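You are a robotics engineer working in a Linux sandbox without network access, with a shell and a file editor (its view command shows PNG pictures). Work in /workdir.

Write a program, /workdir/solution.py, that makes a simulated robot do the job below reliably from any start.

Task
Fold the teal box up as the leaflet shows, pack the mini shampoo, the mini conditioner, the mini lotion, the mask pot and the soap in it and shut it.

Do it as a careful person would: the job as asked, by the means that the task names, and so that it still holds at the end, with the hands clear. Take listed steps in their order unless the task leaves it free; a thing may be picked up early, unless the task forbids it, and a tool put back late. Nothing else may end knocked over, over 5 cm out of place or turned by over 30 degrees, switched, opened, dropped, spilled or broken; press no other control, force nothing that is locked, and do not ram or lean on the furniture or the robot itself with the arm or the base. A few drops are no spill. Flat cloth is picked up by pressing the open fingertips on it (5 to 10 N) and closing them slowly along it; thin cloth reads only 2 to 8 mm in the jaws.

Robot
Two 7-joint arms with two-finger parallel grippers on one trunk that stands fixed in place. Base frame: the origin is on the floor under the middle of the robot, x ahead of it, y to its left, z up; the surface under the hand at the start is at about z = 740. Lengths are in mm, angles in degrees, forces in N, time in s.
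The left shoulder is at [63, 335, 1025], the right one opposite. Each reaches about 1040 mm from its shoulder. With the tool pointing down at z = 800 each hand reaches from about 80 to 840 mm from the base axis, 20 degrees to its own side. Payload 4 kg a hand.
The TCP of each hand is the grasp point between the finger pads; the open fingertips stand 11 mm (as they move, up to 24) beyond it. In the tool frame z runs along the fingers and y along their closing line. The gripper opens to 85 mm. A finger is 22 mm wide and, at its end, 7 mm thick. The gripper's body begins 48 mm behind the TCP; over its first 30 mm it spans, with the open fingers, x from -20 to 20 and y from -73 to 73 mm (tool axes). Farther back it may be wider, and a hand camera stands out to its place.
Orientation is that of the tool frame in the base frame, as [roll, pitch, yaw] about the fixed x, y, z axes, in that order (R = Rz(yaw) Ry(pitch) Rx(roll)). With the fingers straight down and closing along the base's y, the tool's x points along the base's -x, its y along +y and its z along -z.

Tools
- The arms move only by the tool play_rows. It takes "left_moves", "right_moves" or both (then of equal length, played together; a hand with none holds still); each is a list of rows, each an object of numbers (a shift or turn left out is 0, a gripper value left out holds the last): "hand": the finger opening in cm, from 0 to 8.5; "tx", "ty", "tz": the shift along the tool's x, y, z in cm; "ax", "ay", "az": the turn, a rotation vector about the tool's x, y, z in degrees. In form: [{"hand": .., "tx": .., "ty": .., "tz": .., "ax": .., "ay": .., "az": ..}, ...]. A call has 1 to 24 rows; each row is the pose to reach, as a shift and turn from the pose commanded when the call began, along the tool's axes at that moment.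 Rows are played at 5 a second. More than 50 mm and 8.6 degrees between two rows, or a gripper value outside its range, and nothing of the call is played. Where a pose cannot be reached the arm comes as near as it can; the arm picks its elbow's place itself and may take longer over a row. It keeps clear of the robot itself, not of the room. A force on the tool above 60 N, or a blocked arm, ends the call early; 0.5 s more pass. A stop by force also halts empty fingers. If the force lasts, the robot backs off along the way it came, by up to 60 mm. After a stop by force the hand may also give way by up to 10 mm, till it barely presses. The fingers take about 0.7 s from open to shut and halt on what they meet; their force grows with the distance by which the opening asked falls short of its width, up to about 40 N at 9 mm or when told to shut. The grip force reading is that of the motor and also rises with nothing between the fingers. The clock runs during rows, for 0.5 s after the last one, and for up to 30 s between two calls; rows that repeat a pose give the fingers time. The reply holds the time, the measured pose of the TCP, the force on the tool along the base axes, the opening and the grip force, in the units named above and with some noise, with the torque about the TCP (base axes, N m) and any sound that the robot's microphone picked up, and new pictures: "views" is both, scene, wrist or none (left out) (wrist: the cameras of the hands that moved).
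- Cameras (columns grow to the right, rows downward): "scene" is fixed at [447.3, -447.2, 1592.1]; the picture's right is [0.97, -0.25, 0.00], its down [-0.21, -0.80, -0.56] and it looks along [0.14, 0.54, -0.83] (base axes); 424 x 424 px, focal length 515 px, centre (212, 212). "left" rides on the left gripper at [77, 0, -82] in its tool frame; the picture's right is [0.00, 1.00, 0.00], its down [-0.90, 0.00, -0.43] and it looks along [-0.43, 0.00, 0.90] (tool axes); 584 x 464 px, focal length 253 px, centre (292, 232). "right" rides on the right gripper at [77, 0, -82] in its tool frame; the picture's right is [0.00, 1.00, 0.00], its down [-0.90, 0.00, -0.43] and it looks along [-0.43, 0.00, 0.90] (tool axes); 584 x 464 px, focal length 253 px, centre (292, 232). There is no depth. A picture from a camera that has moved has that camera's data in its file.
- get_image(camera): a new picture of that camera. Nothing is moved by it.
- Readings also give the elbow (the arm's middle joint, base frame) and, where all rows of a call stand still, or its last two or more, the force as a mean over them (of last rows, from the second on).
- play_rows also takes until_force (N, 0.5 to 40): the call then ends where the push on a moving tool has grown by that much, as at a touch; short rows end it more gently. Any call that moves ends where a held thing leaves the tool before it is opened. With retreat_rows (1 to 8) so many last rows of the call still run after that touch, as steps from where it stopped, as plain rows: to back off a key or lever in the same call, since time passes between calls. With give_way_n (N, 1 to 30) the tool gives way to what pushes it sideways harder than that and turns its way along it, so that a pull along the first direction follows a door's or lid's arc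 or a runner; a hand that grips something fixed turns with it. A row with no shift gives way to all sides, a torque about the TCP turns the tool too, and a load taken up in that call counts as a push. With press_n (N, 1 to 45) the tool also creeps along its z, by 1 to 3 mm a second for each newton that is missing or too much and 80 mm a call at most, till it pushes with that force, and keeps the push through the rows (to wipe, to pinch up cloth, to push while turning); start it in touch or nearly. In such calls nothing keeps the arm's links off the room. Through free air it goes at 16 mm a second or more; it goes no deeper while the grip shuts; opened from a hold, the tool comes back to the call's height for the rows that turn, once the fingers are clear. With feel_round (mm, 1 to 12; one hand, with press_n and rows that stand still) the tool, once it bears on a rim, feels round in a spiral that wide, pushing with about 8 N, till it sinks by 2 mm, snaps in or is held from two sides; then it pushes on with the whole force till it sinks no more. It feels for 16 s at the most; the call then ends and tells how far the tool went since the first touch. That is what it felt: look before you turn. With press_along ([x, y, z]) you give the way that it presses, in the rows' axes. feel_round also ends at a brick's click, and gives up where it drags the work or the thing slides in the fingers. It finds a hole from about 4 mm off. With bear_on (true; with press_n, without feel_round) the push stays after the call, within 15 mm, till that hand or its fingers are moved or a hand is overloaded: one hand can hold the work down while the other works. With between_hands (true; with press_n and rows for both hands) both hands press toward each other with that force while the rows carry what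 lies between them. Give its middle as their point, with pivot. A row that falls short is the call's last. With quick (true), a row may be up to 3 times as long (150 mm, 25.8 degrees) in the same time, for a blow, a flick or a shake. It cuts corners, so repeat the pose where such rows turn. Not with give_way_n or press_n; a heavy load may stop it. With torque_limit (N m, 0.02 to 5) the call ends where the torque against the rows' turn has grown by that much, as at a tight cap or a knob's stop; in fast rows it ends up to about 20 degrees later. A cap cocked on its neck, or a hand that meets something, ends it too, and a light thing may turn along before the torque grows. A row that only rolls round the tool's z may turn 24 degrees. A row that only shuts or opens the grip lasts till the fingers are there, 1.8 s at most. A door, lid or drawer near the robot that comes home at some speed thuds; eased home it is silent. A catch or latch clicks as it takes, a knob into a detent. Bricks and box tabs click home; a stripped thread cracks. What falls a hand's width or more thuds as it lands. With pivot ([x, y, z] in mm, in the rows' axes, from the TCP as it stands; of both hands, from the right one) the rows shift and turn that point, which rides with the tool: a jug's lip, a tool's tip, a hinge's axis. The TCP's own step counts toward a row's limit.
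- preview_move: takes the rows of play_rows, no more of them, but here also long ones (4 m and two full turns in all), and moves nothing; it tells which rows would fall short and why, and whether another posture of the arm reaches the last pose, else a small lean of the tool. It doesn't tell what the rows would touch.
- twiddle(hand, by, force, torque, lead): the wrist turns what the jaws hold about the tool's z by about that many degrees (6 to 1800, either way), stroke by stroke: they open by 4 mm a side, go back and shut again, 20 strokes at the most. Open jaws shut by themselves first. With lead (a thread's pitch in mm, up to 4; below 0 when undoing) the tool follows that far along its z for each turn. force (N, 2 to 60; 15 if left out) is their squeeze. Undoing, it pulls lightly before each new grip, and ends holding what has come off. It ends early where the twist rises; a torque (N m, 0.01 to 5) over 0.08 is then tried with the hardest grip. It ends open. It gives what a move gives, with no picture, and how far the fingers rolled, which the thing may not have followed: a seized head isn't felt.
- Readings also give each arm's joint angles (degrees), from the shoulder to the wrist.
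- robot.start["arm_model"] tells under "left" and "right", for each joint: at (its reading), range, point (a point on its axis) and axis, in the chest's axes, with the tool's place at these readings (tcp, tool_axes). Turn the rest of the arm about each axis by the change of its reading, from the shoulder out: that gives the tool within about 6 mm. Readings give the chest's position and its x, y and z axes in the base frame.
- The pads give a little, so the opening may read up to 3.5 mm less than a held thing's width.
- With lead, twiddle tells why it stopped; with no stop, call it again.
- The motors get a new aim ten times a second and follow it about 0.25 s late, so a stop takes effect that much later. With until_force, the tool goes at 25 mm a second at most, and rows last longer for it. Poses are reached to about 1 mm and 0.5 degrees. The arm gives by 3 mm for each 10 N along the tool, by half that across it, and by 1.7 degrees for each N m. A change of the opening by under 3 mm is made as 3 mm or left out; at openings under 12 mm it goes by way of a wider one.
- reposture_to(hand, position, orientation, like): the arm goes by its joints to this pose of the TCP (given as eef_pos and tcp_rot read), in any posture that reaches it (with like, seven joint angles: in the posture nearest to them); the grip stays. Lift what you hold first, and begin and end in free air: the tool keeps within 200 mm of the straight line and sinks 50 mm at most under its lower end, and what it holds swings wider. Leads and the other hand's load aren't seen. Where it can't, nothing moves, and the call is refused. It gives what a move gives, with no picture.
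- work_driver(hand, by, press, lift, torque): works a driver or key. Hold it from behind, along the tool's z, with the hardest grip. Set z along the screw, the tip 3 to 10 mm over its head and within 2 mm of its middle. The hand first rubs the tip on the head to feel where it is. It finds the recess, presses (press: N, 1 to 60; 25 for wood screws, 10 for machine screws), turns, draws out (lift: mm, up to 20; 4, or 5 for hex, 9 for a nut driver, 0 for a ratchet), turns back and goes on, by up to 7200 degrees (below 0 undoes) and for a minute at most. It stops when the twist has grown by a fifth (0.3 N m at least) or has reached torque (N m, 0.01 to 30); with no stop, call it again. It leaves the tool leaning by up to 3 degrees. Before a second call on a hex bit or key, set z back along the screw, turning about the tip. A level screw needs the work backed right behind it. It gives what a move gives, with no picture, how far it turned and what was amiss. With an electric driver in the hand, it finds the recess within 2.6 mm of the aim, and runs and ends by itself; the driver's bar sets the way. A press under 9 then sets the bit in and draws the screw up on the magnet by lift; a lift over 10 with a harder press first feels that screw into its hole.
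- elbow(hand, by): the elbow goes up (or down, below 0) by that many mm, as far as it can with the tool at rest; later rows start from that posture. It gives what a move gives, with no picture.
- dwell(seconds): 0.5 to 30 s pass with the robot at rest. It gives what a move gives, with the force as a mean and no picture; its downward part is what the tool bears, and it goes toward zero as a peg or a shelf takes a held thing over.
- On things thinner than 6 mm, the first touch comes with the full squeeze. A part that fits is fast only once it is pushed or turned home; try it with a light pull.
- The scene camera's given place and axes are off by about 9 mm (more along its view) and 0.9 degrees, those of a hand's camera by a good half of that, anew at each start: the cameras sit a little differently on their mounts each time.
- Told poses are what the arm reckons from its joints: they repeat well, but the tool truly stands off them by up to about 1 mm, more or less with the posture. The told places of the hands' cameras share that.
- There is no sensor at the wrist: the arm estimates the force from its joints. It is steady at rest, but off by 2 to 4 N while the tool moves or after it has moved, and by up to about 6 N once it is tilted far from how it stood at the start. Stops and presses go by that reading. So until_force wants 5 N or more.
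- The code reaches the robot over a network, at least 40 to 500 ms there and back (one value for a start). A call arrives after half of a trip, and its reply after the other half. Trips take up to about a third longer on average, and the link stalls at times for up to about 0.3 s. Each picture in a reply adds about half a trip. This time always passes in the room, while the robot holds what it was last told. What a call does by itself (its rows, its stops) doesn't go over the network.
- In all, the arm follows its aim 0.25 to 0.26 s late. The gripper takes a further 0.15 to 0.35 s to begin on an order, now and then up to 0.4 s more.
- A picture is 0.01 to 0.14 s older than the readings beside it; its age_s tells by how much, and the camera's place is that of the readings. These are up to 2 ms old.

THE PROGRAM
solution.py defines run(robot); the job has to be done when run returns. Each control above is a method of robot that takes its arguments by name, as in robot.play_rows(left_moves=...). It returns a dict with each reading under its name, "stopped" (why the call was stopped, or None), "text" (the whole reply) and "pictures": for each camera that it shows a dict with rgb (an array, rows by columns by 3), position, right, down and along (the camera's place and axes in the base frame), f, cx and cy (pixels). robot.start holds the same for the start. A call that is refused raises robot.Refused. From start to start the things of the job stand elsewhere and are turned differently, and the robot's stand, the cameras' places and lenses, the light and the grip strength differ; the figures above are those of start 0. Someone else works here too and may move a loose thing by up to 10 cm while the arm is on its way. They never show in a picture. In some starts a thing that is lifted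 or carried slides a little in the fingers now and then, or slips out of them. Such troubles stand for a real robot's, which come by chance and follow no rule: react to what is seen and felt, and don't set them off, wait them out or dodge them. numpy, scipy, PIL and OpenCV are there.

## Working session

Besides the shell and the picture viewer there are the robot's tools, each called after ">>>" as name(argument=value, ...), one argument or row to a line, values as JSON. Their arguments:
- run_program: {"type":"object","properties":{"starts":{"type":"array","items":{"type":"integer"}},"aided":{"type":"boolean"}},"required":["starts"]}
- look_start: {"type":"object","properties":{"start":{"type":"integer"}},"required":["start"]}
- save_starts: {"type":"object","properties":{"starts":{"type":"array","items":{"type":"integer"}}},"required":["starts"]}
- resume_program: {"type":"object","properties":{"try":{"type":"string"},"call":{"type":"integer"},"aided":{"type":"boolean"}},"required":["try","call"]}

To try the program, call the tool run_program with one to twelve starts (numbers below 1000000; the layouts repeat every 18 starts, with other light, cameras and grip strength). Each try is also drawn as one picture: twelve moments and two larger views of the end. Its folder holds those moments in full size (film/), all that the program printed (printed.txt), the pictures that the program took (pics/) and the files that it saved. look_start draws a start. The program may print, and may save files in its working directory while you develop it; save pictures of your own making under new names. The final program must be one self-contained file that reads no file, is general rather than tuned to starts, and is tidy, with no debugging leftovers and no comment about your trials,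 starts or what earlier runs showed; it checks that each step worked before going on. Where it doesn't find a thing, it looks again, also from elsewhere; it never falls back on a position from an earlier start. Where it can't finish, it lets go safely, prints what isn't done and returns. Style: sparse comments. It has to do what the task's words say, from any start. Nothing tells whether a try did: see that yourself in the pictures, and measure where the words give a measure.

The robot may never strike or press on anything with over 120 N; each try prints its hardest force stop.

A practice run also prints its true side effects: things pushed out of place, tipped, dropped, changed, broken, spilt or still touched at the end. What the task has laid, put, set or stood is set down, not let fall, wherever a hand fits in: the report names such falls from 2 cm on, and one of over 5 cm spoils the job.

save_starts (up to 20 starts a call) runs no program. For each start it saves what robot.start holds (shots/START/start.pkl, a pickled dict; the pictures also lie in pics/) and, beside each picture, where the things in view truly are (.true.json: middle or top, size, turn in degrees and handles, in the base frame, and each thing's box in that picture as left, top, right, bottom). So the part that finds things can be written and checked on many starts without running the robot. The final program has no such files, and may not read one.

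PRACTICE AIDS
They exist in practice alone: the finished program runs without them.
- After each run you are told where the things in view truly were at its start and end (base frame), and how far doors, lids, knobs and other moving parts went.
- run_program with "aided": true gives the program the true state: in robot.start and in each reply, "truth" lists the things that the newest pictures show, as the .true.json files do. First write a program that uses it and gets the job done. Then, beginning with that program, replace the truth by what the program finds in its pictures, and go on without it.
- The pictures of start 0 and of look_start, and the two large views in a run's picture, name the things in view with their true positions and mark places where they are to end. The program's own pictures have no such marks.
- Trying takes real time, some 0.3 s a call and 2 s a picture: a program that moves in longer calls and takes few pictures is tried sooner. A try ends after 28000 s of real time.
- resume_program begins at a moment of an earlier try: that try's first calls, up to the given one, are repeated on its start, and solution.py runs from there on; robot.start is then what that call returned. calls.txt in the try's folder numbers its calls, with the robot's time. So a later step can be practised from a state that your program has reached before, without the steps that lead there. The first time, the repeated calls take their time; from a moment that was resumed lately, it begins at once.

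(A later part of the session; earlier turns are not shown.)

```bash
cd /workdir/dev; cat job.py
```

```text
WORK_AREAS = [((-205, -140), (205, 280)), ((-125, -195), (125, 325)), ((-45, -250), (45, 450))]
INNER_SPOTS = [[(0, -25), (55, -20)], [(0, 200), (60, 225)]]
OUTER_SPOTS = [[(0, -158), (85, -158), (142, -103), (60, -102), (142, 0)], [(0, 292), (75, 290), (132, 215), (142, 103)]]
SLIDE_LAG = 6.0
PLACES = [(-48, 35), (48, 35), (-58, -22), (12, -21), (71, -21)]


def rectangle(low, high):
    return [(low[0], low[1]), (high[0], low[1]), (high[0], high[1]), (low[0], high[1])]


def between(start, end, share):
    """The box part of the way from one place to another, turning about the blank's middle."""
    middle = start.at(0, 65) + (end.at(0, 65) - start.at(0, 65)) * share
    box = start.but({"yaw": start["yaw"] + wrap(end["yaw"] - start["yaw"]) * share})
    x, y, _ = middle - box.way(0, 65)
    return box.but({"x": x, "y": y})


def swept(start, end, shares):
    return [outline for share in shares for outline in footprint(between(start, end, share))]


class Handler(Folder):
    """Finds things, and moves the loose ones about the table."""

    def mirror_pose(self, hand, height, camera, y=290):
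        """A pose that mirrors the other hand's; `camera` is the camera's side, as (ahead, outward)."""
        return np.array([470, hand.side * y, self.level(height)]), upright([camera[0], camera[1] * hand.side, 0])

    def together(self, *place):
        self.rig.play({hand: hand.rows([self.mirror_pose(hand, *place)] * 2) for hand in self.rig.hands})

    def take_posture(self, height, camera, like):
        waiting = [self.rig.right, self.rig.left]
        for hand in waiting * 2:
            if hand in waiting:
                with suppress(self.rig.robot.Refused):
                    hand.reposture(*self.mirror_pose(hand, height, camera), like)
                    waiting.remove(hand)
        if waiting:
            raise Trouble("the arms cannot get into their working posture")

    def survey(self):
        """Looks all round from two heights; finds the blank, the things to pack, the table's edge and what else is there."""
        rig, box = self.rig, self.box
        for hand in rig.hands:
            hand.opening = 0.0
        raised = {hand: np.r_[min(hand.tip()[0], 470), hand.tip()[1], self.level(335)] for hand in rig.hands}
        rig.play({hand: hand.rows([(tip, None)]) for hand, tip in raised.items()}, dict.fromkeys(rig.hands, 0.0))
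        self.take_posture(325, (-0.9, -0.45), SURVEY_POSTURE)
        pictures = {hand: [rig.picture(hand)] for hand in rig.hands}
        y = next(self.lookouts)
        for height, *camera in ((325, 0.3, -1), (325, 1, 0.3), (325, 0, 1), (190, 0, 1), (190, 1, 0), (190, 0.3, -1)):
            self.together(height, camera, y)
            for hand in rig.hands:
                pictures[hand].append(rig.picture(hand))
        self.take_posture(220, (0, -1), WORK_POSTURE)
        self.together(220, (1, 0), 330)
        for hand in rig.hands:
            hand.camera = Camera(pictures[hand])
        views = [View(picture, hand.camera) for hand in rig.hands for picture in pictures[hand]]
        search_box(box, views, np.arange(0, 360, 3))
        found, expected = fit(box, views, dict(x=20, y=20, yaw=5), (16, 10, 6, 3, 2, 2), [hand.camera for hand in rig.hands])
        if found < max(100, 0.6 * expected):
            raise Lost("the flat box is not to be seen")
        for item in self.items:
            item.find(views, box, box["z"], (150, -700), (900, 700))
        self.table = Table(views, box, self.items)
        self.fore, self.aft = rig.hands if self.front[1] > 0 else rig.hands[::-1]

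    def rest(self, *hands):
        for hand in hands or self.rig.hands:
            hand.travel([440, hand.side * 340, self.level(220)], upright(AHEAD), self.level(self.headroom), gap=0)

    def seek(self, item):
        """Looks for a thing over the whole table, from several sides."""
        self.rest()
        views = []
        for camera in ((1, 0), (0.3, -1), (-0.6, -1), (0.3, -1), (1, 0), (0.3, 1)):
            self.together(325, camera)
            views += self.rig.views()
            if item.find(views, self.box, self.box["z"], (150, -700), (900, 700)) > 0.7:
                break
        self.rest()
        if item.xy is None:
            raise Lost(f"the {item.name} is not to be seen")

    def hand_for(self, item):
        return self.rig.left if item.xy[1] > self.box["y"] else self.rig.right

    def from_box(self, xy):
        return (xy - self.box.at(0, 0)[:2]) @ rot(UP, self.box["yaw"])[:2, :2]

    def within(self, xy, low, high):
        return ((self.from_box(xy) > low) & (self.from_box(xy) < high)).all(-1)

    def walls(self, xy):
        """How far places are from the walls of the folded box."""
        beyond = np.abs(self.from_box(xy) - [0, 2]) - [116, 72]
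        return np.abs(np.linalg.norm(np.maximum(beyond, 0), axis=-1) + np.minimum(beyond.max(-1), 0))

    def grip(self, hand, item):
        """The best way to take a thing: the place on the table, and the tool's axes."""
        others = [other for other in self.items if other is not item and other.xy is not None]
        pads = np.array([(x, y * (item.width / 2 + 16)) for x in (-9, 0, 9) for y in (1, -1)])
        options = []
        for yaw in item.yaw + np.arange(0, 360, 180 if item.period > 1 else 15):
            for offset in (0, 10, -10)[:1 + 2 * (item.period > 1)]:
                turn = rot(UP, yaw)
                spot = item.xy + (item.grip + offset) * rot(UP, item.yaw)[:2, 0]
                fingers = spot + pads @ turn[:2, :2].T
                body = spot + np.array([(70, 0), (0, 75), (0, -75)]) @ turn[:2, :2].T
                cramped = sum(max(0, 8 - other.distance(fingers).min()) for other in others)
                if self.headroom == OVER_LID:
                    cramped += max(0, 10 - self.walls(fingers).min()) + 4 * self.within(body, (-125, 100), (125, 245)).sum()
                cost = 20 * cramped + 5 * max(0, 15 - self.table.room(body).min())
                options.append((cost + abs(offset) + abs(wrap(yaw + 25 * hand.side)) / 5, spot, upright(turn[:, 0])))
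        _, spot, R = min(options, key=lambda option: option[0])
        if reach(spot) > 700:
            outward = np.r_[spot - SHOULDER * [1, hand.side], 0]
            R = rot(np.cross(outward, UP), (reach(spot) - 685) / 5) @ R
        return spot, R

    def approach(self, item):
        """Brings a hand over a thing and looks at it closely, until it is seen where it is expected."""
        for attempt in range(8):
            if item.xy is None:
                self.seek(item)
            hand = self.hand_for(item)
            self.rest(*(other for other in self.rig.hands if other is not hand))
            spot, R = self.grip(hand, item)
            height = max(HOVER + 25 * (attempt // 3), self.headroom * self.within(spot, (-200, -90), (200, 310)))
            hand.travel(np.r_[spot, self.level(height)], R, self.level(self.headroom), gap=70)
            xy, yaw = item.xy, item.yaw
            score = item.find(self.rig.views(hand), self.box, self.box["z"], xy - 130, xy + 130)
            turned = abs(wrap((item.yaw - yaw) * 360 / item.period)) * item.period / 360
            if score > 0.7 - 0.04 * attempt and np.linalg.norm(item.xy - xy) < 20 and turned < 40:
                return hand
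            if score < 0.4:
                item.xy = None
        raise Lost(f"the {item.name} is not to be seen from close by")

    def pick(self, item):
        """Takes a thing up; gives the hand, and the way from its fingertips to the middle of the thing's foot."""
        for _ in range(4):
            hand = self.approach(item)
            spot, R = self.grip(hand, item)
            inside = self.inside(item)
            low = 7 + 3 * inside + abs(R[2, 1]) * item.width / 2
            hand.travel(np.r_[spot, self.level(HOVER)], R, self.level(HOVER), gap=item.width + (12 if inside else 20))
            hand.go(np.r_[spot, self.level(62 if inside else 34)], step=20)
            if not hand.touch(np.r_[spot, self.level(low)] - hand.aimed_tip(), 8):
                hand.wait(4, gap=12)
                if hand.read("finger_gap") > 16:
                    hand.holding = True
                    return hand, np.r_[item.xy, self.level(3 * inside)] - hand.aimed_tip()
            hand.wait(2, gap=item.width + 16)
            hand.go(np.r_[spot, self.level(HOVER)], step=20)
        raise Trouble(f"the {item.name} cannot be gripped")

    def inside(self, item):
        return self.headroom == OVER_LID and item.xy is not None and self.within(item.xy, (-104, -60), (104, 60))

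    def lower(self, hand, height):
        """Lowers the held thing to just over where it should land; tells whether the way was free."""
        for _ in range(3):
            before = hand.read("force")[2]
            if not hand.touch(UP * (self.level(height + 6) - hand.aimed_tip()[2]), 10):
                return True
            if hand.read("force")[2] > before + 5:
                break
        return False

    def set_down(self, hand, height):
        """Lowers the held thing until it bears on something, and lets go."""
        hand.touch(UP * (self.level(height - 3) - hand.aimed_tip()[2]), 5)
        hand.holding = False
        hand.wait(3, gap=float(hand.read("finger_gap")) + 9)
        hand.go(np.r_[hand.aimed_tip()[:2], self.level(HOVER)], step=15)

    def put_aside(self, hand, item, offset, keep_off):
        """Takes the held thing to the nearest free place within easy reach that is not in `keep_off`."""
        table, xy = self.table, self.table.plan.xy
        free = (table.distances(~table.bare) > 70) & (table.distances(keep_off) > item.length / 2 + 28)
        free &= (reach(xy) < 640) & (reach(xy) > 300) & ((xy[..., 1] - self.box["y"]) * hand.side > 0)
        for other in self.items:
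            if other is not item and other.xy is not None:
                free &= other.distance(xy) > 75
        goal = xy[free][np.linalg.norm(xy[free] - item.xy, axis=1).argmin()] if free.any() else item.xy
        hand.shift(UP * (CARRY - 7), step=12)
        over = np.r_[goal - offset[:2], hand.aimed_tip()[2]]
        hand.move([(over, None), (np.r_[goal, self.level(12)] - offset, None)], step=25)
        self.set_down(hand, -offset[2])
        item.xy = goal

    def work_area(self, box):
        return self.table.plan.shape([[box.at(*corner) for corner in rectangle(*area)] for area in WORK_AREAS])

    def after_slip(self, hand, item):
        item.xy = hand.tip()[:2]
        hand.go(np.r_[hand.aimed_tip()[:2], self.level(HOVER + 30)], step=20)
        hand.wait(3, gap=70)
        item.find(self.rig.views(hand), self.box, self.box["z"], item.xy - 130, item.xy + 130)

    def work_place(self):
        """Where to fold the blank: across the robot, well within reach, its near flaps wholly on the table or wholly off it."""
        box, table = self.box, self.table
        yaw, middle = (180.0, 65.0) if self.fore is self.rig.left else (0.0, -65.0)
        options = []
        for x in table.edge + np.r_[129, 205:340:5]:
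            for y in middle + np.arange(-40, 41, 10):
                goal = box.but({"x": x, "y": y, "yaw": yaw})
                far_edge = [(x + 192 - 12 * (along > 135), goal.at(0, along)[1]) for along in range(-130, 266, 15)]
                far_side = table.room(np.array(far_edge)).min()
                near_side = reach(np.array([(x - 174, goal.at(0, along)[1]) for along in (-85, 218)])).min()
                on_way = table.room(np.concatenate(swept(box, goal, (0.2, 0.4, 0.6, 0.8)))).min()
                cost = abs(x - 450) * (1 + 2 * (x > 510)) + abs(y - middle) + 25 * (x < table.edge + 150)
                cost += 15 * max(0, 252 - near_side) + 1.5 * max(0, 45 - far_side)
                cost += 10 * max(0, 8 - far_side) + 10 * max(0, 8 - on_way)
                options.append((cost, goal))
        return min(options, key=lambda option: option[0])[1]

    def clear_way(self, goal):
        """Moves the things that lie where the blank will slide or the hands will work."""
        plan = self.table.plan
        for _ in range(12):
            needed = plan.shape(swept(self.box, goal, np.linspace(0, 1, 13))) | self.work_area(goal)
            in_way = [item for item in self.items if item.xy is not None and (plan.shape([item.outline(8)]) & needed).any()]
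            if not in_way:
                return
            hand, offset = self.pick(in_way[0])
            try:
                self.put_aside(hand, in_way[0], offset, needed)
            except Slipped:
                self.after_slip(hand, in_way[0])
        raise Trouble("there is no room to fold the box")

    def finger_spots(self, goal):
        """Two places on the blank, far apart, that stay on the table and within reach while it slides."""
        stages = [between(self.box, goal, share) for share in (0, 0.5, 1)]

        def cost(hand, spot):
            xy = np.array([stage.at(*spot)[:2] for stage in stages])
            return 20 * np.maximum(0, [self.table.edge + 30 - xy[:, 0].min(), reach(xy).max() - 670, 260 - reach(xy).min(),
                                       -40 - (xy[:, 1] * hand.side).min(), 50 - self.table.room(xy).min()]).sum()

        flat = not any(self.box[name] for name in CREASES)
        front, back = ([(s * x, y) for x, y in inner + outer * flat for s in (1, -1)]
                       for inner, outer in zip(INNER_SPOTS, OUTER_SPOTS))
        pairs = [(cost(self.fore, a) + cost(self.aft, b) - np.hypot(*np.subtract(a, b)), a, b) for a in front for b in back]
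        return dict(zip((self.fore, self.aft), min(pairs)[1:]))

    def slide(self, goal):
        """Slides the blank under two fingertips."""
        box, start = self.box, Carton(self.box)
        spots = self.finger_spots(goal)
        for hand, spot in spots.items():
            hand.travel(box.at(*spot, HOVER), upright(self.far), self.level(HOVER), gap=0)
        self.look()
        if np.linalg.norm(box.at(0, 65) - start.at(0, 65)) > 15:
            return
        start = Carton(box)

        def pose(hand, share, height):
            there = between(start, goal, share)
            lag = SLIDE_LAG * min(1, 10 * share) * unit(goal.at(*spots[hand]) - start.at(*spots[hand]))
            return there.at(*spots[hand], height) + lag, rot(UP, there["yaw"] - start["yaw"]) @ turns[hand]

        turns = {hand: hand.aim[1] for hand in spots}
        length = max(np.linalg.norm(goal.at(*spot) - start.at(*spot)) for spot in spots.values())
        self.rig.play({hand: hand.rows([pose(hand, 0, 15)], 30) for hand in spots})
        way = [(0, height) for height in (8, 2, -2, -6, -6)] + [(share, -6) for share in sweep(0, 1, 7 / (length + 7))[1:]]
        way += [(1, height) for height in (-6, -6, 0, 15, 50, 85, 120, 150, 150)]
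        self.rig.play({hand: [hand.rows([pose(hand, *point)], 999, 999)[0] for point in way] for hand in spots})
        box.update(between(start, goal, 0.9))
        self.search(self.rig.views(), {})

    def make_room(self):
        for item in self.items:
            if item.xy is None:
                self.seek(item)
        for attempt in range(8):
            goal = self.work_place()
            self.clear_way(goal)
            off = np.abs([self.box["x"] - goal["x"], self.box["y"] - goal["y"], wrap(self.box["yaw"] - goal["yaw"])])
            if (off < np.array([6, 22, 2.5]) * (1 + 0.5 * (attempt > 3))).all():
                return
            self.slide(goal)
        raise Trouble("the blank does not slide to where it can be folded")

    def find_box(self):
        """Lifts both hands clear and looks for the box from several sides."""
        self.retire()
        views = []
        for camera in ((1, 0), (0.3, 1), (1, 0), (0.3, -1)):
            self.together(325, camera)
            views += self.rig.views()
        self.rest()
        before = self.box.at(0, 0)
        bent = [name for name in self.loose_creases() if abs(self.box[name]) > 8]
        self.search(views[2:], {name: (self.box[name] - 40, self.box[name] + 40) for name in bent})
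        if np.linalg.norm(self.box.at(0, 0) - before) < 10:
            self.least_match = max(self.least_match - 0.06, 0.3)

    def retire(self):
        """Sets down what is held, lets go, and takes both hands clear."""
        self.let_go()
        for hand in self.rig.hands:
            hand.sync()
            if hand.holding:
                self.lower(hand, 8)
                self.set_down(hand, 5)
            elif hand.opening == 0 and hand.read("finger_gap") > 2:
                hand.wait(3, gap=30)
        self.rest()


class Job(Handler):
    """Packs the folded box and shuts it."""

    def place_for(self, item, wanted):
        """The free place in the box that is nearest to the one wanted, with room for the fingers."""
        limit = 106 - item.length / 2
        spots = np.array([(x, y) for x in np.arange(-limit, limit + 1, 2) for y in np.arange(-22, 36, 3)])
        corners = item.outline(3, (0, 0), 0)
        rim = np.linspace(corners, np.roll(corners, 1, 0), 7).reshape(-1, 2)
        shape = np.concatenate([rim, [(0, 0)], bar(-11, 11, item.width / 2 + 15)])
        points = (spots[:, None] + shape) @ rot(UP, self.box["yaw"])[:2, :2].T + self.box.at(0, 0)[:2]
        cost = np.linalg.norm(spots - wanted, axis=1)
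        for other in self.items:
            if other is not item and self.inside(other):
                cost += 30 * np.maximum(-other.distance(points).min(1), 0)
        return spots[cost.argmin()]

    def way_in(self, hand, wanted):
        """Stops on the way to the box: low over the table, round the raised lid, then over a wall."""
        x, y, _ = self.box.local(hand.aimed_tip())
        lane = -self.near * 178
        if y > 110:
            behind = [(x, 330)] * int(x * lane < 0 and y < 330) + [(lane, 330)] * int(x * lane < 0 or y > 250)
            low, high = [(x, y), *behind, (lane, 190)], [(lane, 110), (0.8 * lane, 55)]
        elif y < -190:
            low, high = [(x, y), (x * 0.5, -190)], [(wanted[0], -135)]
        else:
            low, high = [], [(x, y)] * 2
        # The leaflet leans back, so where the lane is tight the camera clears it higher up.
        camera = np.array([self.box.at(*stop) for stop in low + high]) + self.far * 90
        height = np.clip(-2 * self.table.room(np.linspace(camera[:-1], camera[1:], 12)).min() - 60, CARRY, 90)
        return [self.box.at(*stop, height) for stop in low] + [self.box.at(*stop, max(height, OVER_WALL)) for stop in high]

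    def stow(self, hand, item, offset, wanted):
        box, goal = self.box, upright(self.far)
        spin = goal @ hand.aim[1].T
        offset = spin @ offset
        first, second, *others = self.way_in(hand, wanted)
        hand.go(first, step=12)
        hand.move(hand.crossing(second, goal, 0) + [(stop, None) for stop in others], step=25)
        hand.go(box.at(*wanted, OVER_WALL - 5) - offset, step=25)
        item.xy, item.yaw = hand.tip()[:2] + offset[:2], item.yaw + np.degrees(np.arctan2(spin[1, 0], spin[0, 0]))
        for inward in (0, 4, 8):
            try:
                self.look()
            except Lost:
                self.search(self.rig.views(), {})
            spot = box.at(*self.place_for(item, wanted - inward * np.sign(wanted)), OVER_WALL - 5)
            hand.settle(spot - offset, upright(self.far))
            if self.lower(hand, 3 - offset[2]) or inward == 8:
                break
            hand.go(spot - offset, step=15)
        self.set_down(hand, 3 - offset[2])
        item.xy = spot[:2]
        self.look_inside(hand, [item], (0,))

    def look_inside(self, hand, items, places):
        """Notes which of the things are seen lying in the box."""
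        views = []
        for x in places:
            hand.travel(self.box.at(x, -5, 135), upright(self.far), self.level(135), gap=70)
            views += self.rig.views(hand)
        for item in items:
            item.packed = item.find(views, self.box, self.level(3), item.xy - 60, item.xy + 60) > 0.4 and self.inside(item)

    def pack(self):
        for _ in tries(3, lambda: all(item.packed for item in self.items), "the things do not stay in the box"):
            for item, wanted in zip(self.items, PLACES):
                for _ in tries(7, lambda: item.packed, f"the {item.name} does not get into the box"):
                    hand, offset = self.pick(item)
                    try:
                        if hand.aim[1][2, 2] > -0.999:
                            self.put_aside(hand, item, offset, self.work_area(self.box))
                        else:
                            self.stow(hand, item, offset, wanted)
                    except Slipped:
                        self.after_slip(hand, item)
            self.look_inside(hand, self.items, (0, self.near * 50))

    def corner(self, rise, flap, down):
        """Where two fingertips 42 mm apart touch the flap and the lid, which stands `rise` degrees open, and their slant."""
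        placed = self.box.but({"back wall": 90.0, "lid": 90.0 - rise, "lid flap": flap}).placings()
        (flap_turn, flap_shift), (lid_turn, lid_shift) = placed["lid flap"], placed["lid"]
        low = flap_turn @ [0, 270.6 + down, -1.5] + flap_shift
        _, along, depth = lid_turn.T @ (low - lid_shift)
        high = lid_turn @ [0, along - np.sqrt(42 ** 2 - (depth + 1.5) ** 2), -1.5] + lid_shift
        return low, high, np.degrees(np.arctan2((high - low)[2], (high - low) @ self.back))

    def cap(self, *stage):
        low, high, slant = self.corner(*stage)
        return (low + high) / 2, leaning(self.front, slant, self.far)

    def swing_lid(self):
        """One hand braces the front wall while the other pushes the lid up and over."""
        fore, box = self.fore, self.box
        R = leaning(self.front, 50, self.far)
        fore.travel(against(box.at(0, -79, 34), self.front, R) + 10 * self.front, R, self.level(130), gap=0)
        fore.shift(10 * self.back, step=5)
        self.push_lid(LID_OVER)
        fore.shift(self.front * 40, step=10)

    def tuck(self):
        """One hand takes the lid's front corner, bends the flap in behind the front wall and presses the lid home."""
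        fore, aft, box = self.fore, self.aft, self.box
        rest = box["lid flap"]
        tip, R = self.cap(28, rest - 15, 18)
        fore.go(box.at(0, -130, 125), R, gap=42)
        fore.go(tip + 8 * UP)
        fore.move([self.cap(24, rest - 10, 18)], step=5)
        R = leaning(self.back, 35, self.back)
        stop = against(box.at(0, 78, 44), self.back, R)
        aft.shift(8 * UP + 8 * self.back, step=5)
        aft.move([(box.at(0, 110, 75), R), (stop + 25 * self.back, None)])
        aft.go(stop, step=6)
        for stage in TUCK:
            fore.move([self.cap(*stage)], step=5, turn=4)
        _, high, slant = self.corner(*TUCK[-1])
        for tilt, gap in ((slant / 2, 52), (0, 70)):
            across = self.back * np.cos(np.radians(tilt)) + UP * np.sin(np.radians(tilt))
            fore.move([(high - across * gap / 2, leaning(self.front, tilt, self.far)), (None, None)], gap=gap)
        fore.go(box.at(0, box.local(high)[1] - 3, 52.5) - self.back * 35, step=3)
        self.rig.dwell(3)
        aft.shift(self.back * 30, step=6)
        fore.sync()
        fore.shift(12 * UP, step=3)
        fore.shift(60 * UP + self.front * 60)

    def press_lid(self):
        self.fore.travel(self.box.at(0, -48, 90), upright(self.far), self.level(130), gap=0)
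        self.fore.touch(-37.5 * UP, 14)
        self.rig.dwell(2)
        self.fore.shift(12 * UP, step=3)

    def lid_rise(self):
        return 180 - self.box["back wall"] - self.box["lid"]

    def look_at_lid(self):
        self.box.update({"back wall": 88.0, "lid": 91.0, "lid flap": 88.0})
        self.rest()
        self.look({"lid": (-5, 95), "back wall": (34, 90)})
        if self.lid_rise() > 15:
            self.box["lid flap"] = 62.0

    def shut(self):
        self.rest()
        self.look()
        if self.lid_rise() > 100:
            self.press_wall(self.fore, 0)
            self.let_go()
        for _ in tries(4, lambda: self.lid_rise() < 5, "the lid does not stay shut"):
            if self.lid_rise() > 15:
                self.inspect(self.fore, (0, -110, 150))
                self.swing_lid()
                self.tuck()
                self.look_at_lid()
            if self.lid_rise() <= 15:
                self.press_lid()
                self.look_at_lid()

    def attempt(self, step):
        """Does a step; where the box is not as expected, finds it anew and starts the step again."""
        for _ in range(3):
            try:
                return step()
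            except Lost:
                if self.table is not None:
                    self.find_box()
                    if step != self.make_room and self.headroom == HOVER:
                        self.make_room()
        step()
```

```bash
cd /workdir/dev; cat kin.py rig.py items.py main.py
```

```text
import re
from contextlib import suppress
from itertools import cycle

import cv2
import numpy as np
from scipy.spatial.transform import Rotation

UP, AHEAD = np.array([0.0, 0.0, 1.0]), np.array([1.0, 0.0, 0.0])
TABLE_HEIGHT = 740.0
SURVEY_POSTURE = [-18, 23, -41, 90, 17, 75, 130]
WORK_POSTURE = [-18, 23, -41, 102, 17, 60, 61]


def unit(v):
    v = np.asarray(v, float)
    return v / np.linalg.norm(v)


def rot(axis, degrees):
    return cv2.Rodrigues(unit(axis) * np.radians(degrees))[0]


def rotvec(R):
    return np.degrees(Rotation.from_matrix(R).as_rotvec())


def from_rotvec(w):
    return cv2.Rodrigues(np.radians(np.asarray(w, float)))[0]


def wrap(degrees):
    return (degrees + 180.0) % 360.0 - 180.0


def tool_frame(along, camera):
    """Tool axes with the fingers along `along` and the camera on the side `camera`."""
    z = unit(along)
    x = unit(np.asarray(camera, float) - z * np.dot(camera, z))
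    return np.column_stack([x, np.cross(z, x), z])


def upright(camera):
    return tool_frame(-UP, camera)


def leaning(way, degrees, camera):
    """Tool axes with the hand's top leaning toward `way`."""
    return tool_frame(-UP - way * np.tan(np.radians(degrees)), camera)


def tilt_and_yaw(R):
    """Splits tool axes into a turn about the vertical and a tilt (a rotation vector) that follows it."""
    axis = np.cross(-UP, R[:, 2])
    tilt = axis / max(np.linalg.norm(axis), 1e-9) * np.degrees(np.arccos(np.clip(-R[2, 2], -1, 1)))
    x, y, _ = from_rotvec(-tilt) @ R[:, 0]
    return tilt, np.degrees(np.arctan2(y, x))


def tip_length(gap):
    """How far the fingertips stand beyond the TCP at this opening."""
    return 11.2 + 0.885 * (np.sqrt(57.15 ** 2 - (gap / 2 - 4.9) ** 2) - 43.04)


class Chain:
    """Kinematics of one arm."""

    def __init__(self, model, chest, axes):
        axes = np.array(axes, float).T
        self.at = np.array(model["at"], float)
        self.range = np.array(model["range"], float)
        self.point = np.array(model["point"]) @ axes.T + chest
        self.axis = np.array([unit(axes @ a) for a in model["axis"]])
        self.tcp = axes @ model["tcp"] + chest
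        self.tool = Rotation.from_matrix(axes @ np.array(model["tool_axes"]).T).as_matrix()

    def forward(self, q):
        R, t = np.eye(3), np.zeros(3)
        points, axes = np.zeros((7, 3)), np.zeros((7, 3))
        for i in range(7):
            points[i], axes[i] = R @ self.point[i] + t, R @ self.axis[i]
            turn = from_rotvec(axes[i] * (q[i] - self.at[i]))
            R, t = turn @ R, turn @ (t - points[i]) + points[i]
        return R @ self.tcp + t, R @ self.tool, points, axes

    def solve(self, p, R, q, rounds=40):
        """The joint angles nearest to q for a pose, limits aside, and the error left (mm)."""
        q = np.array(q, float)
        for _ in range(rounds):
            p1, R1, points, axes = self.forward(q)
            e = np.r_[(p - p1) / 300.0, np.radians(rotvec(R @ R1.T))]
            size = np.linalg.norm(e)
            if size < 1e-3:
                break
            J = np.vstack([np.cross(axes, p1 - points).T / 300.0, axes.T])
            step = J.T @ np.linalg.solve(J @ J.T + 2e-3 * np.eye(6), e * min(1.0, 0.3 / size))
            q += np.degrees(step)
        return q, 300.0 * size

    def margin(self, q):
        return np.minimum(q - self.range[:, 0], self.range[:, 1] - q)


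class Trouble(Exception):
    pass


class Lost(Trouble):
    pass


class Slipped(Trouble):
    pass


class OutOfReach(Trouble):
    pass


class Hand:
    """One arm: its readings, and the pose it was last told to take."""

    def __init__(self, rig, name):
        start = rig.robot.start
        self.rig, self.name = rig, name
        self.side = 1.0 if name == "left" else -1.0
        self.chain = Chain(start["arm_model"][name], np.array(start["chest position"]), start["chest axes"])
        self.aim = self.pose()
        self.opening = min(self.read("finger_gap"), 85.0)
        self.camera = None
        self.unloaded, self.strain = np.zeros(3), np.zeros(3)
        self.holding = False

    def read(self, what):
        return np.array(self.rig.last[f"{self.name}_{what}"], float)

    def pose(self):
        return self.read("eef_pos"), Rotation.from_euler("xyz", self.read("tcp_rot"), degrees=True).as_matrix()

    def tip(self):
        p, R = self.pose()
        return p + R[:, 2] * tip_length(self.opening)

    def aimed_tip(self):
        return self.aim[0] + self.aim[1][:, 2] * tip_length(self.opening)

    def along(self, way):
        return (self.aim[1].T @ way).tolist()

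    def sync(self, slack=1.2):
        p, R = self.pose()
        if np.linalg.norm(p - self.aim[0]) > slack or np.linalg.norm(rotvec(R.T @ self.aim[1])) > 0.7:
            self.aim = (p, R)

    def rows(self, way, step=40.0, turn=8.0):
        """Cuts a way of (fingertip, orientation) points into rows of TCP poses."""
        tip, R = self.aimed_tip(), self.aim[1]
        length, out = tip_length(self.opening), []
        for goal, G in way:
            goal, G = tip if goal is None else np.asarray(goal, float), R if G is None else G
            w = rotvec(G @ R.T)
            n = int(np.ceil(max(np.linalg.norm(goal - tip) / step, np.linalg.norm(w) / turn, 1.0) - 1e-6))
            for k in np.arange(1, n + 1) / n:
                Rk = from_rotvec(w * k) @ R
                out.append((tip + (goal - tip) * k - Rk[:, 2] * length, Rk))
            tip, R = goal, G
        return out

    def rows_to(self, p, R):
        return self.rows([(p + R[:, 2] * tip_length(self.opening), R)], 15.0, 5.0)

    def move(self, way, step=40.0, turn=8.0, gap=None, **options):
        self.opening = self.opening if gap is None else gap
        return self.rig.play({self: self.rows(way, step, turn)}, {self: gap}, **options)

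    def go(self, tip=None, R=None, **options):
        return self.move([(tip, R)], **options)

    def shift(self, by, **options):
        return self.go(self.aimed_tip() + by, **options)

    def wait(self, rows=3, **options):
        return self.move([(None, None)] * rows, **options)

    def settle(self, tip, R=None):
        """Moves in free air until the measured fingertip is at `tip`."""
        R = self.aim[1] if R is None else R
        for _ in range(3):
            self.sync()
            if np.linalg.norm(self.tip() - tip) < 1.2 and np.linalg.norm(rotvec(self.aim[1].T @ R)) < 1.5:
                return
            self.go(tip, R, step=15.0)
        if np.linalg.norm(self.tip() - tip) > 4.0 or np.linalg.norm(rotvec(self.pose()[1].T @ R)) > 3.0:
            raise OutOfReach(f"the {self.name} hand cannot reach {np.round(tip)}")

    def trace(self, rows):
        """The joints' least margin to a limit along the rows (negative: out of reach)."""
        q, least = self.read("joint angles"), 180.0
        for p, R in rows:
            q, error = self.chain.solve(p, R, q)
            least = min(least, self.chain.margin(q).min() if error < 2.0 else -error)
        return least

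    def crossing(self, tip, R, height):
        """A way over `height` to a pose, turning the wrist whichever way leaves its joints more room."""
        start, R0 = self.aimed_tip(), self.aim[1]
        a, b = start.copy(), np.array(tip, float)
        a[2], b[2] = max(a[2], height), max(b[2], height)
        (tilt0, yaw0), (tilt1, yaw1) = tilt_and_yaw(R0), tilt_and_yaw(R)
        short = wrap(yaw1 - yaw0)
        options = []
        for spin in (short, short - np.copysign(360.0, short)):
            n = int(abs(spin) // 32) + 1
            way = [(a, R0)] * int(a[2] > start[2] + 1)
            way += [(a + (b - a) * k, from_rotvec(tilt0 + (tilt1 - tilt0) * k) @ upright(rot(UP, yaw0 + spin * k)[:, 0]))
                    for k in np.arange(1, n + 1) / n]
            way += [(tip, R)] * int(b[2] > tip[2] + 1)
            options.append((min(self.trace(self.rows(way, 80.0, 20.0)), 20.0) - abs(spin) / 30, way))
        return max(options, key=lambda option: option[0])[1]

    def travel(self, tip, R, height, gap=None):
        """Goes over `height` to a pose; where the joints run out, starts again from the working posture."""
        self.opening = self.opening if gap is None else gap
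        for _ in range(2):
            self.sync()
            self.move(self.crossing(tip, R, height), step=42.0, gap=gap)
            with suppress(OutOfReach):
                return self.settle(np.asarray(tip, float), R)
            self.go(np.r_[self.tip()[:2], TABLE_HEIGHT + 270])
            self.reposture([440, self.side * 340, TABLE_HEIGHT + 270], upright([0, -self.side, 0]), WORK_POSTURE)
        raise OutOfReach(f"the {self.name} hand cannot reach {np.round(tip)}")

    def reposture(self, tip, R, like):
        position = np.asarray(tip, float) - R[:, 2] * tip_length(self.opening)
        orientation = Rotation.from_matrix(R).as_euler("xyz", degrees=True)
        self.rig.last = self.rig.robot.reposture_to(hand=self.name, position=position.tolist(),
                                                    orientation=orientation.tolist(), like=like)
        self.aim = self.pose()

    def touch(self, by, force=5.0):
        """Moves until something is felt; tells whether it was."""
        return self.shift(by, step=10.0, until_force=force)

    def bear(self, force, lean=(0.0, 0.0, 0.0)):
        """Presses straight down and keeps doing so; `lean` is the sideways push wanted."""
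        down = self.along(-UP)
        self.wait(4, press_n=force, press_along=down, bear_on=True)
        for _ in range(3):
            drag = (self.read("force") - self.unloaded + lean) * [1, 1, 0]
            if np.linalg.norm(drag) < 2.5:
                break
            self.move([(self.aimed_tip() + drag / 2.2, None), (None, None)], press_n=force, press_along=down, bear_on=True)
            self.strain += drag / 2.2
        self.strain[2] = -0.62 * force

    def ease_off(self):
        """Ends a press by undoing the arm's strain, so that nothing is dragged along."""
        slack, self.strain = self.aimed_tip() - self.strain, np.zeros(3)
        self.move([(slack, None), (slack + 14 * UP, None)], step=7)
        self.sync()


class Rig:
    def __init__(self, robot):
        self.robot, self.last = robot, robot.start
        self.left, self.right = Hand(self, "left"), Hand(self, "right")
        self.hands = (self.left, self.right)
        self.heard = ""

    def dwell(self, seconds):
        self.last = self.robot.dwell(seconds=seconds)

    def picture(self, hand):
        return self.robot.get_image(camera=hand.name)["pictures"][hand.name]

    def views(self, *hands):
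        return [View(self.picture(hand), hand.camera) for hand in hands or self.hands]

    def send(self, rows, gaps, options):
        """Plays up to 24 rows; gives the reason for a stop, if there was one."""
        call = dict(options)
        for hand, poses in rows.items():
            p0, R0 = hand.aim
            grip = {} if gaps.get(hand) is None else {"hand": round(gaps[hand] / 10.0, 2)}
            steps = [np.r_[R0.T @ (p - p0) / 10.0, rotvec(R0.T @ R)].round(3).tolist() for p, R in poses]
            call[hand.name + "_moves"] = [{**dict(zip(("tx", "ty", "tz", "ax", "ay", "az"), step)), **grip} for step in steps]
        self.last = self.robot.play_rows(**call)
        stopped = self.last["stopped"] or ""
        self.heard += str(self.last.get("heard") or "")
        for hand, poses in rows.items():
            hand.aim = hand.pose() if stopped or "press_n" in options else poses[-1]
        for hand in self.hands:
            if f"({hand.name} hand): the force on the tool passed its limit" in stopped:
                hand.aim, hand.strain = hand.pose(), np.zeros(3)
        if "held thing" in stopped and any(hand.holding for hand in rows):
            self.dwell(0.6)
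        for hand in rows:
            if hand.holding and hand.read("finger_gap") < 15:
                hand.holding = False
                raise Slipped("a thing slipped out of the fingers")
        return stopped

    def play(self, rows, gaps=None, **options):
        """Plays rows of any number; goes on where the card merely left the fingers. Tells whether it was stopped."""
        total = max(len(poses) for poses in rows.values())
        rows = {hand: poses + poses[-1:] * (total - len(poses)) for hand, poses in rows.items()}
        for first in range(0, total, 24):
            stopped = self.send({hand: poses[first:first + 24] for hand, poses in rows.items()}, gaps or {}, options)
            row = re.search(r"row (\d+).*held thing", stopped)
            if row:
                left = {hand: poses[first + int(row[1]) - 1:] for hand, poses in rows.items()}
                return self.play({hand: hand.rows_to(*poses[0]) + poses[1:] for hand, poses in left.items()}, gaps, **options)
            if stopped:
                return True
        return False


def bar(x0, x1, half0, half1=None):
    return np.array([(x0, -half0), (x1, -(half1 or half0)), (x1, half1 or half0), (x0, half0)], float)


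def circle(radius):
    turn = np.radians(np.arange(0, 360, 15))
    return radius * np.c_[np.cos(turn), np.sin(turn)]


def reach(xy):
    """How far a place on the table is from the nearer shoulder."""
    return np.hypot(xy[..., 0] - SHOULDER[0], np.abs(xy[..., 1]) - SHOULDER[1])


SHOULDER = np.array([63.0, 335.0])
BOTTLE = dict(length=82, width=34, grip=-9, period=360, full=0.7,
              paint=[bar(-41, -32, 16), bar(6, 14, 17), bar(14, 24, 17, 9)], label=[bar(-31, 5, 14)], cap=[bar(25, 41, 9)])
POT = dict(length=43, width=43, grip=0, period=1, full=0.45, paint=[circle(22)], label=[circle(17)], cap=[])
SOAP = dict(length=60, width=40, grip=0, period=180, full=0.8, paint=[bar(-30, 30, 20)], label=[], cap=[])


class Item:
    """A thing to pack. Its x runs along its length (toward a bottle's cap); `hue` is taken against the table's colour."""

    def __init__(self, name, kind, hue, leeway):
        self.name, self.hue, self.leeway = name, hue, leeway
        self.__dict__.update(kind)
        self.xy, self.yaw, self.packed = None, 0.0, False

    def outline(self, margin=0.0, xy=None, yaw=None):
        corners = bar(-self.length / 2 - margin, self.length / 2 + margin, self.width / 2 + margin)
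        return corners @ rot(UP, self.yaw if yaw is None else yaw)[:2, :2].T + (self.xy if xy is None else xy)

    def distance(self, xy):
        if self.period == 1:
            return np.linalg.norm(xy - self.xy, axis=-1) - self.width / 2
        beyond = np.abs((xy - self.xy) @ rot(UP, self.yaw)[:2, :2]) - [self.length / 2, self.width / 2]
        return np.linalg.norm(np.maximum(beyond, 0), axis=-1) + np.minimum(beyond.max(-1), 0)

    def colours(self, view, box):
        """How much each pixel looks like this thing's paint, like a dark cap, and unlike table, label or box."""
        off = wrap(np.degrees(np.angle(view.tint)) - self.hue) / self.leeway
        paint = np.clip(np.abs(view.tint) / 0.14 - 1, 0, 1) * np.exp(-off ** 4)
        cap = np.clip(-view.light / 0.3 - 2, 0, 1) * np.clip(view.tint.real / 0.1, 0, 1)
        card = (view.teal > 0.9) & (cv2.dilate(view.render(box), disc(15)) > 0)
        return np.dstack([paint, cap, np.clip(np.abs(view.tint) / 0.14 - 1.3, 0, 1) * ~card - 0.7])

    def template(self, cell, yaw):
        patch = Plan((-60, -60), (60.1, 60.1), cell)
        turn = rot(UP, yaw)[:2, :2]
        paint, label, cap = (patch.shape([shape @ turn.T for shape in part]) for part in (self.paint, self.label, self.cap))
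        whole, paint = paint | label | cap, paint & ~label
        plain = cv2.dilate(whole, disc(int(10 / cell) * 2 + 1)) - whole + label * bool(self.cap)
        share = 0.3 * bool(self.cap)
        weights = [(1 - share) * paint / paint.sum(), share * cap / max(cap.sum(), 1), -0.9 * plain / plain.sum()]
        return np.dstack(weights).astype(np.float32)

    def match(self, views, maps, plan, z, yaws):
        mean = cv2.GaussianBlur(plan.mean(views, maps, z + 15), (0, 0), 1.5 / plan.cell)
        best = (-1.0, None, 0.0)
        for yaw in yaws:
            score = (cv2.matchTemplate(mean, self.template(plan.cell, yaw), cv2.TM_CCORR) - 0.9 * 0.7) / self.full
            score[reach(plan.xy[:score.shape[0], :score.shape[1]] + 60) > 830] = -1.0
            if score.max() > best[0]:
                best = (score.max(), plan.xy[np.unravel_index(score.argmax(), score.shape)] + 60, float(yaw))
        return best

    def find(self, views, box, z, low, high):
        """Looks for the thing, lying at level z, between two corners; tells how well it was seen, from 0 to 1."""
        maps = [self.colours(view, box) for view in views]
        coarse = Plan(np.array(low) - 60, np.array(high) + 60, 3.0)
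        _, xy, yaw = self.match(views, maps, coarse, z, np.arange(0, self.period, 15))
        yaws = yaw + np.arange(-12, 13, 2) * (self.period > 1)
        score, xy, yaw = self.match(views, maps, Plan(xy - 69, xy + 70, 1.0), z, yaws)
        if score > 0.3:
            self.xy, self.yaw = xy, yaw
        return score


def wanted_items():
    return [Item("mini shampoo", BOTTLE, 212, 20), Item("mini conditioner", BOTTLE, 302, 16),
            Item("mini lotion", BOTTLE, 38, 18), Item("mask pot", POT, 70, 24), Item("soap", SOAP, 272, 15)]


class Table:
    """Where the table top is bare (the blank and the things to pack aside), and where something else stands on it."""

    def __init__(self, views, box, items):
        self.plan = plan = Plan((0, -900), (1200, 900), 4.0)
        ours = cv2.dilate(plan.shape(footprint(box) + [item.outline(16) for item in items if item.xy is not None]), disc(5))
        plain = [(np.abs(view.tint) < 0.1) & (view.light - np.percentile(view.light[:270], 80) > -0.45) for view in views]
        smooth = [cv2.GaussianBlur(view.light, (0, 0), 0.8) for view in views]
        rough = [cv2.morphologyEx(light, cv2.MORPH_GRADIENT, disc(5)) > 0.085 for light in smooth]
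        top = (plan.mean(views, plain, box["z"]) > 0.55) & (plan.mean(views, rough, box["z"]) < 0.4)
        top = cv2.morphologyEx(top.astype(np.uint8) | ours, cv2.MORPH_OPEN, disc(11))
        parts = cv2.connectedComponents(top)[1]
        top = parts == parts[tuple(plan.cells(box.at(0, 0))[::-1])]
        others, sizes = cv2.connectedComponentsWithStats((~top).astype(np.uint8))[1:3]
        top |= sizes[others, cv2.CC_STAT_AREA] < 250
        across = (top & (ours == 0))[:, np.abs(plan.xy[0, :, 1]) < 500].mean(1)
        self.edge = plan.xy[np.argmax(across > 0.25), 0, 0] - 9
        before = plan.xy[..., 0] < self.edge + 12
        self.bare, self.taken = top & ~before, ~top & ~before
        self.free = self.distances(self.taken) - self.distances(~self.taken)

    def distances(self, mask):
        return cv2.distanceTransform((mask == 0).astype(np.uint8), cv2.DIST_L2, 5) * self.plan.cell

    def room(self, xy):
        """How far these places are from whatever else stands on the table; below zero, how deep inside it."""
        cells = np.clip(self.plan.cells(xy), 0, np.array(self.free.shape[::-1]) - 1)
        return self.free[cells[..., 1], cells[..., 0]]


def run(robot):
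    job = Job(robot)
    steps = [(job.survey, "find the things"), (job.make_room, "make room"), (job.sides, "raise the sides"),
             (job.back_ears, "turn in the back ears"), (job.front_ears, "turn in the front ears"),
             (job.inner_wall, "crease the inner wall"), (job.front_wall, "raise the front wall"),
             (job.roll, "lock the front wall"), (job.lid_flaps, "fold the lid's flaps"),
             (job.back_wall, "raise the back wall"), (job.pack, "pack the things"), (job.shut, "shut the lid")]
    for index, (step, _) in enumerate(steps):
        try:
            job.attempt(step)
        except (Trouble, robot.Refused) as trouble:
            print(f"Stopped: {trouble}. Not done: {', '.join(what for _, what in steps[index:])}.")
            with suppress(Trouble, robot.Refused):
                job.retire()
            return
    print("The box is folded, packed and shut.")
```

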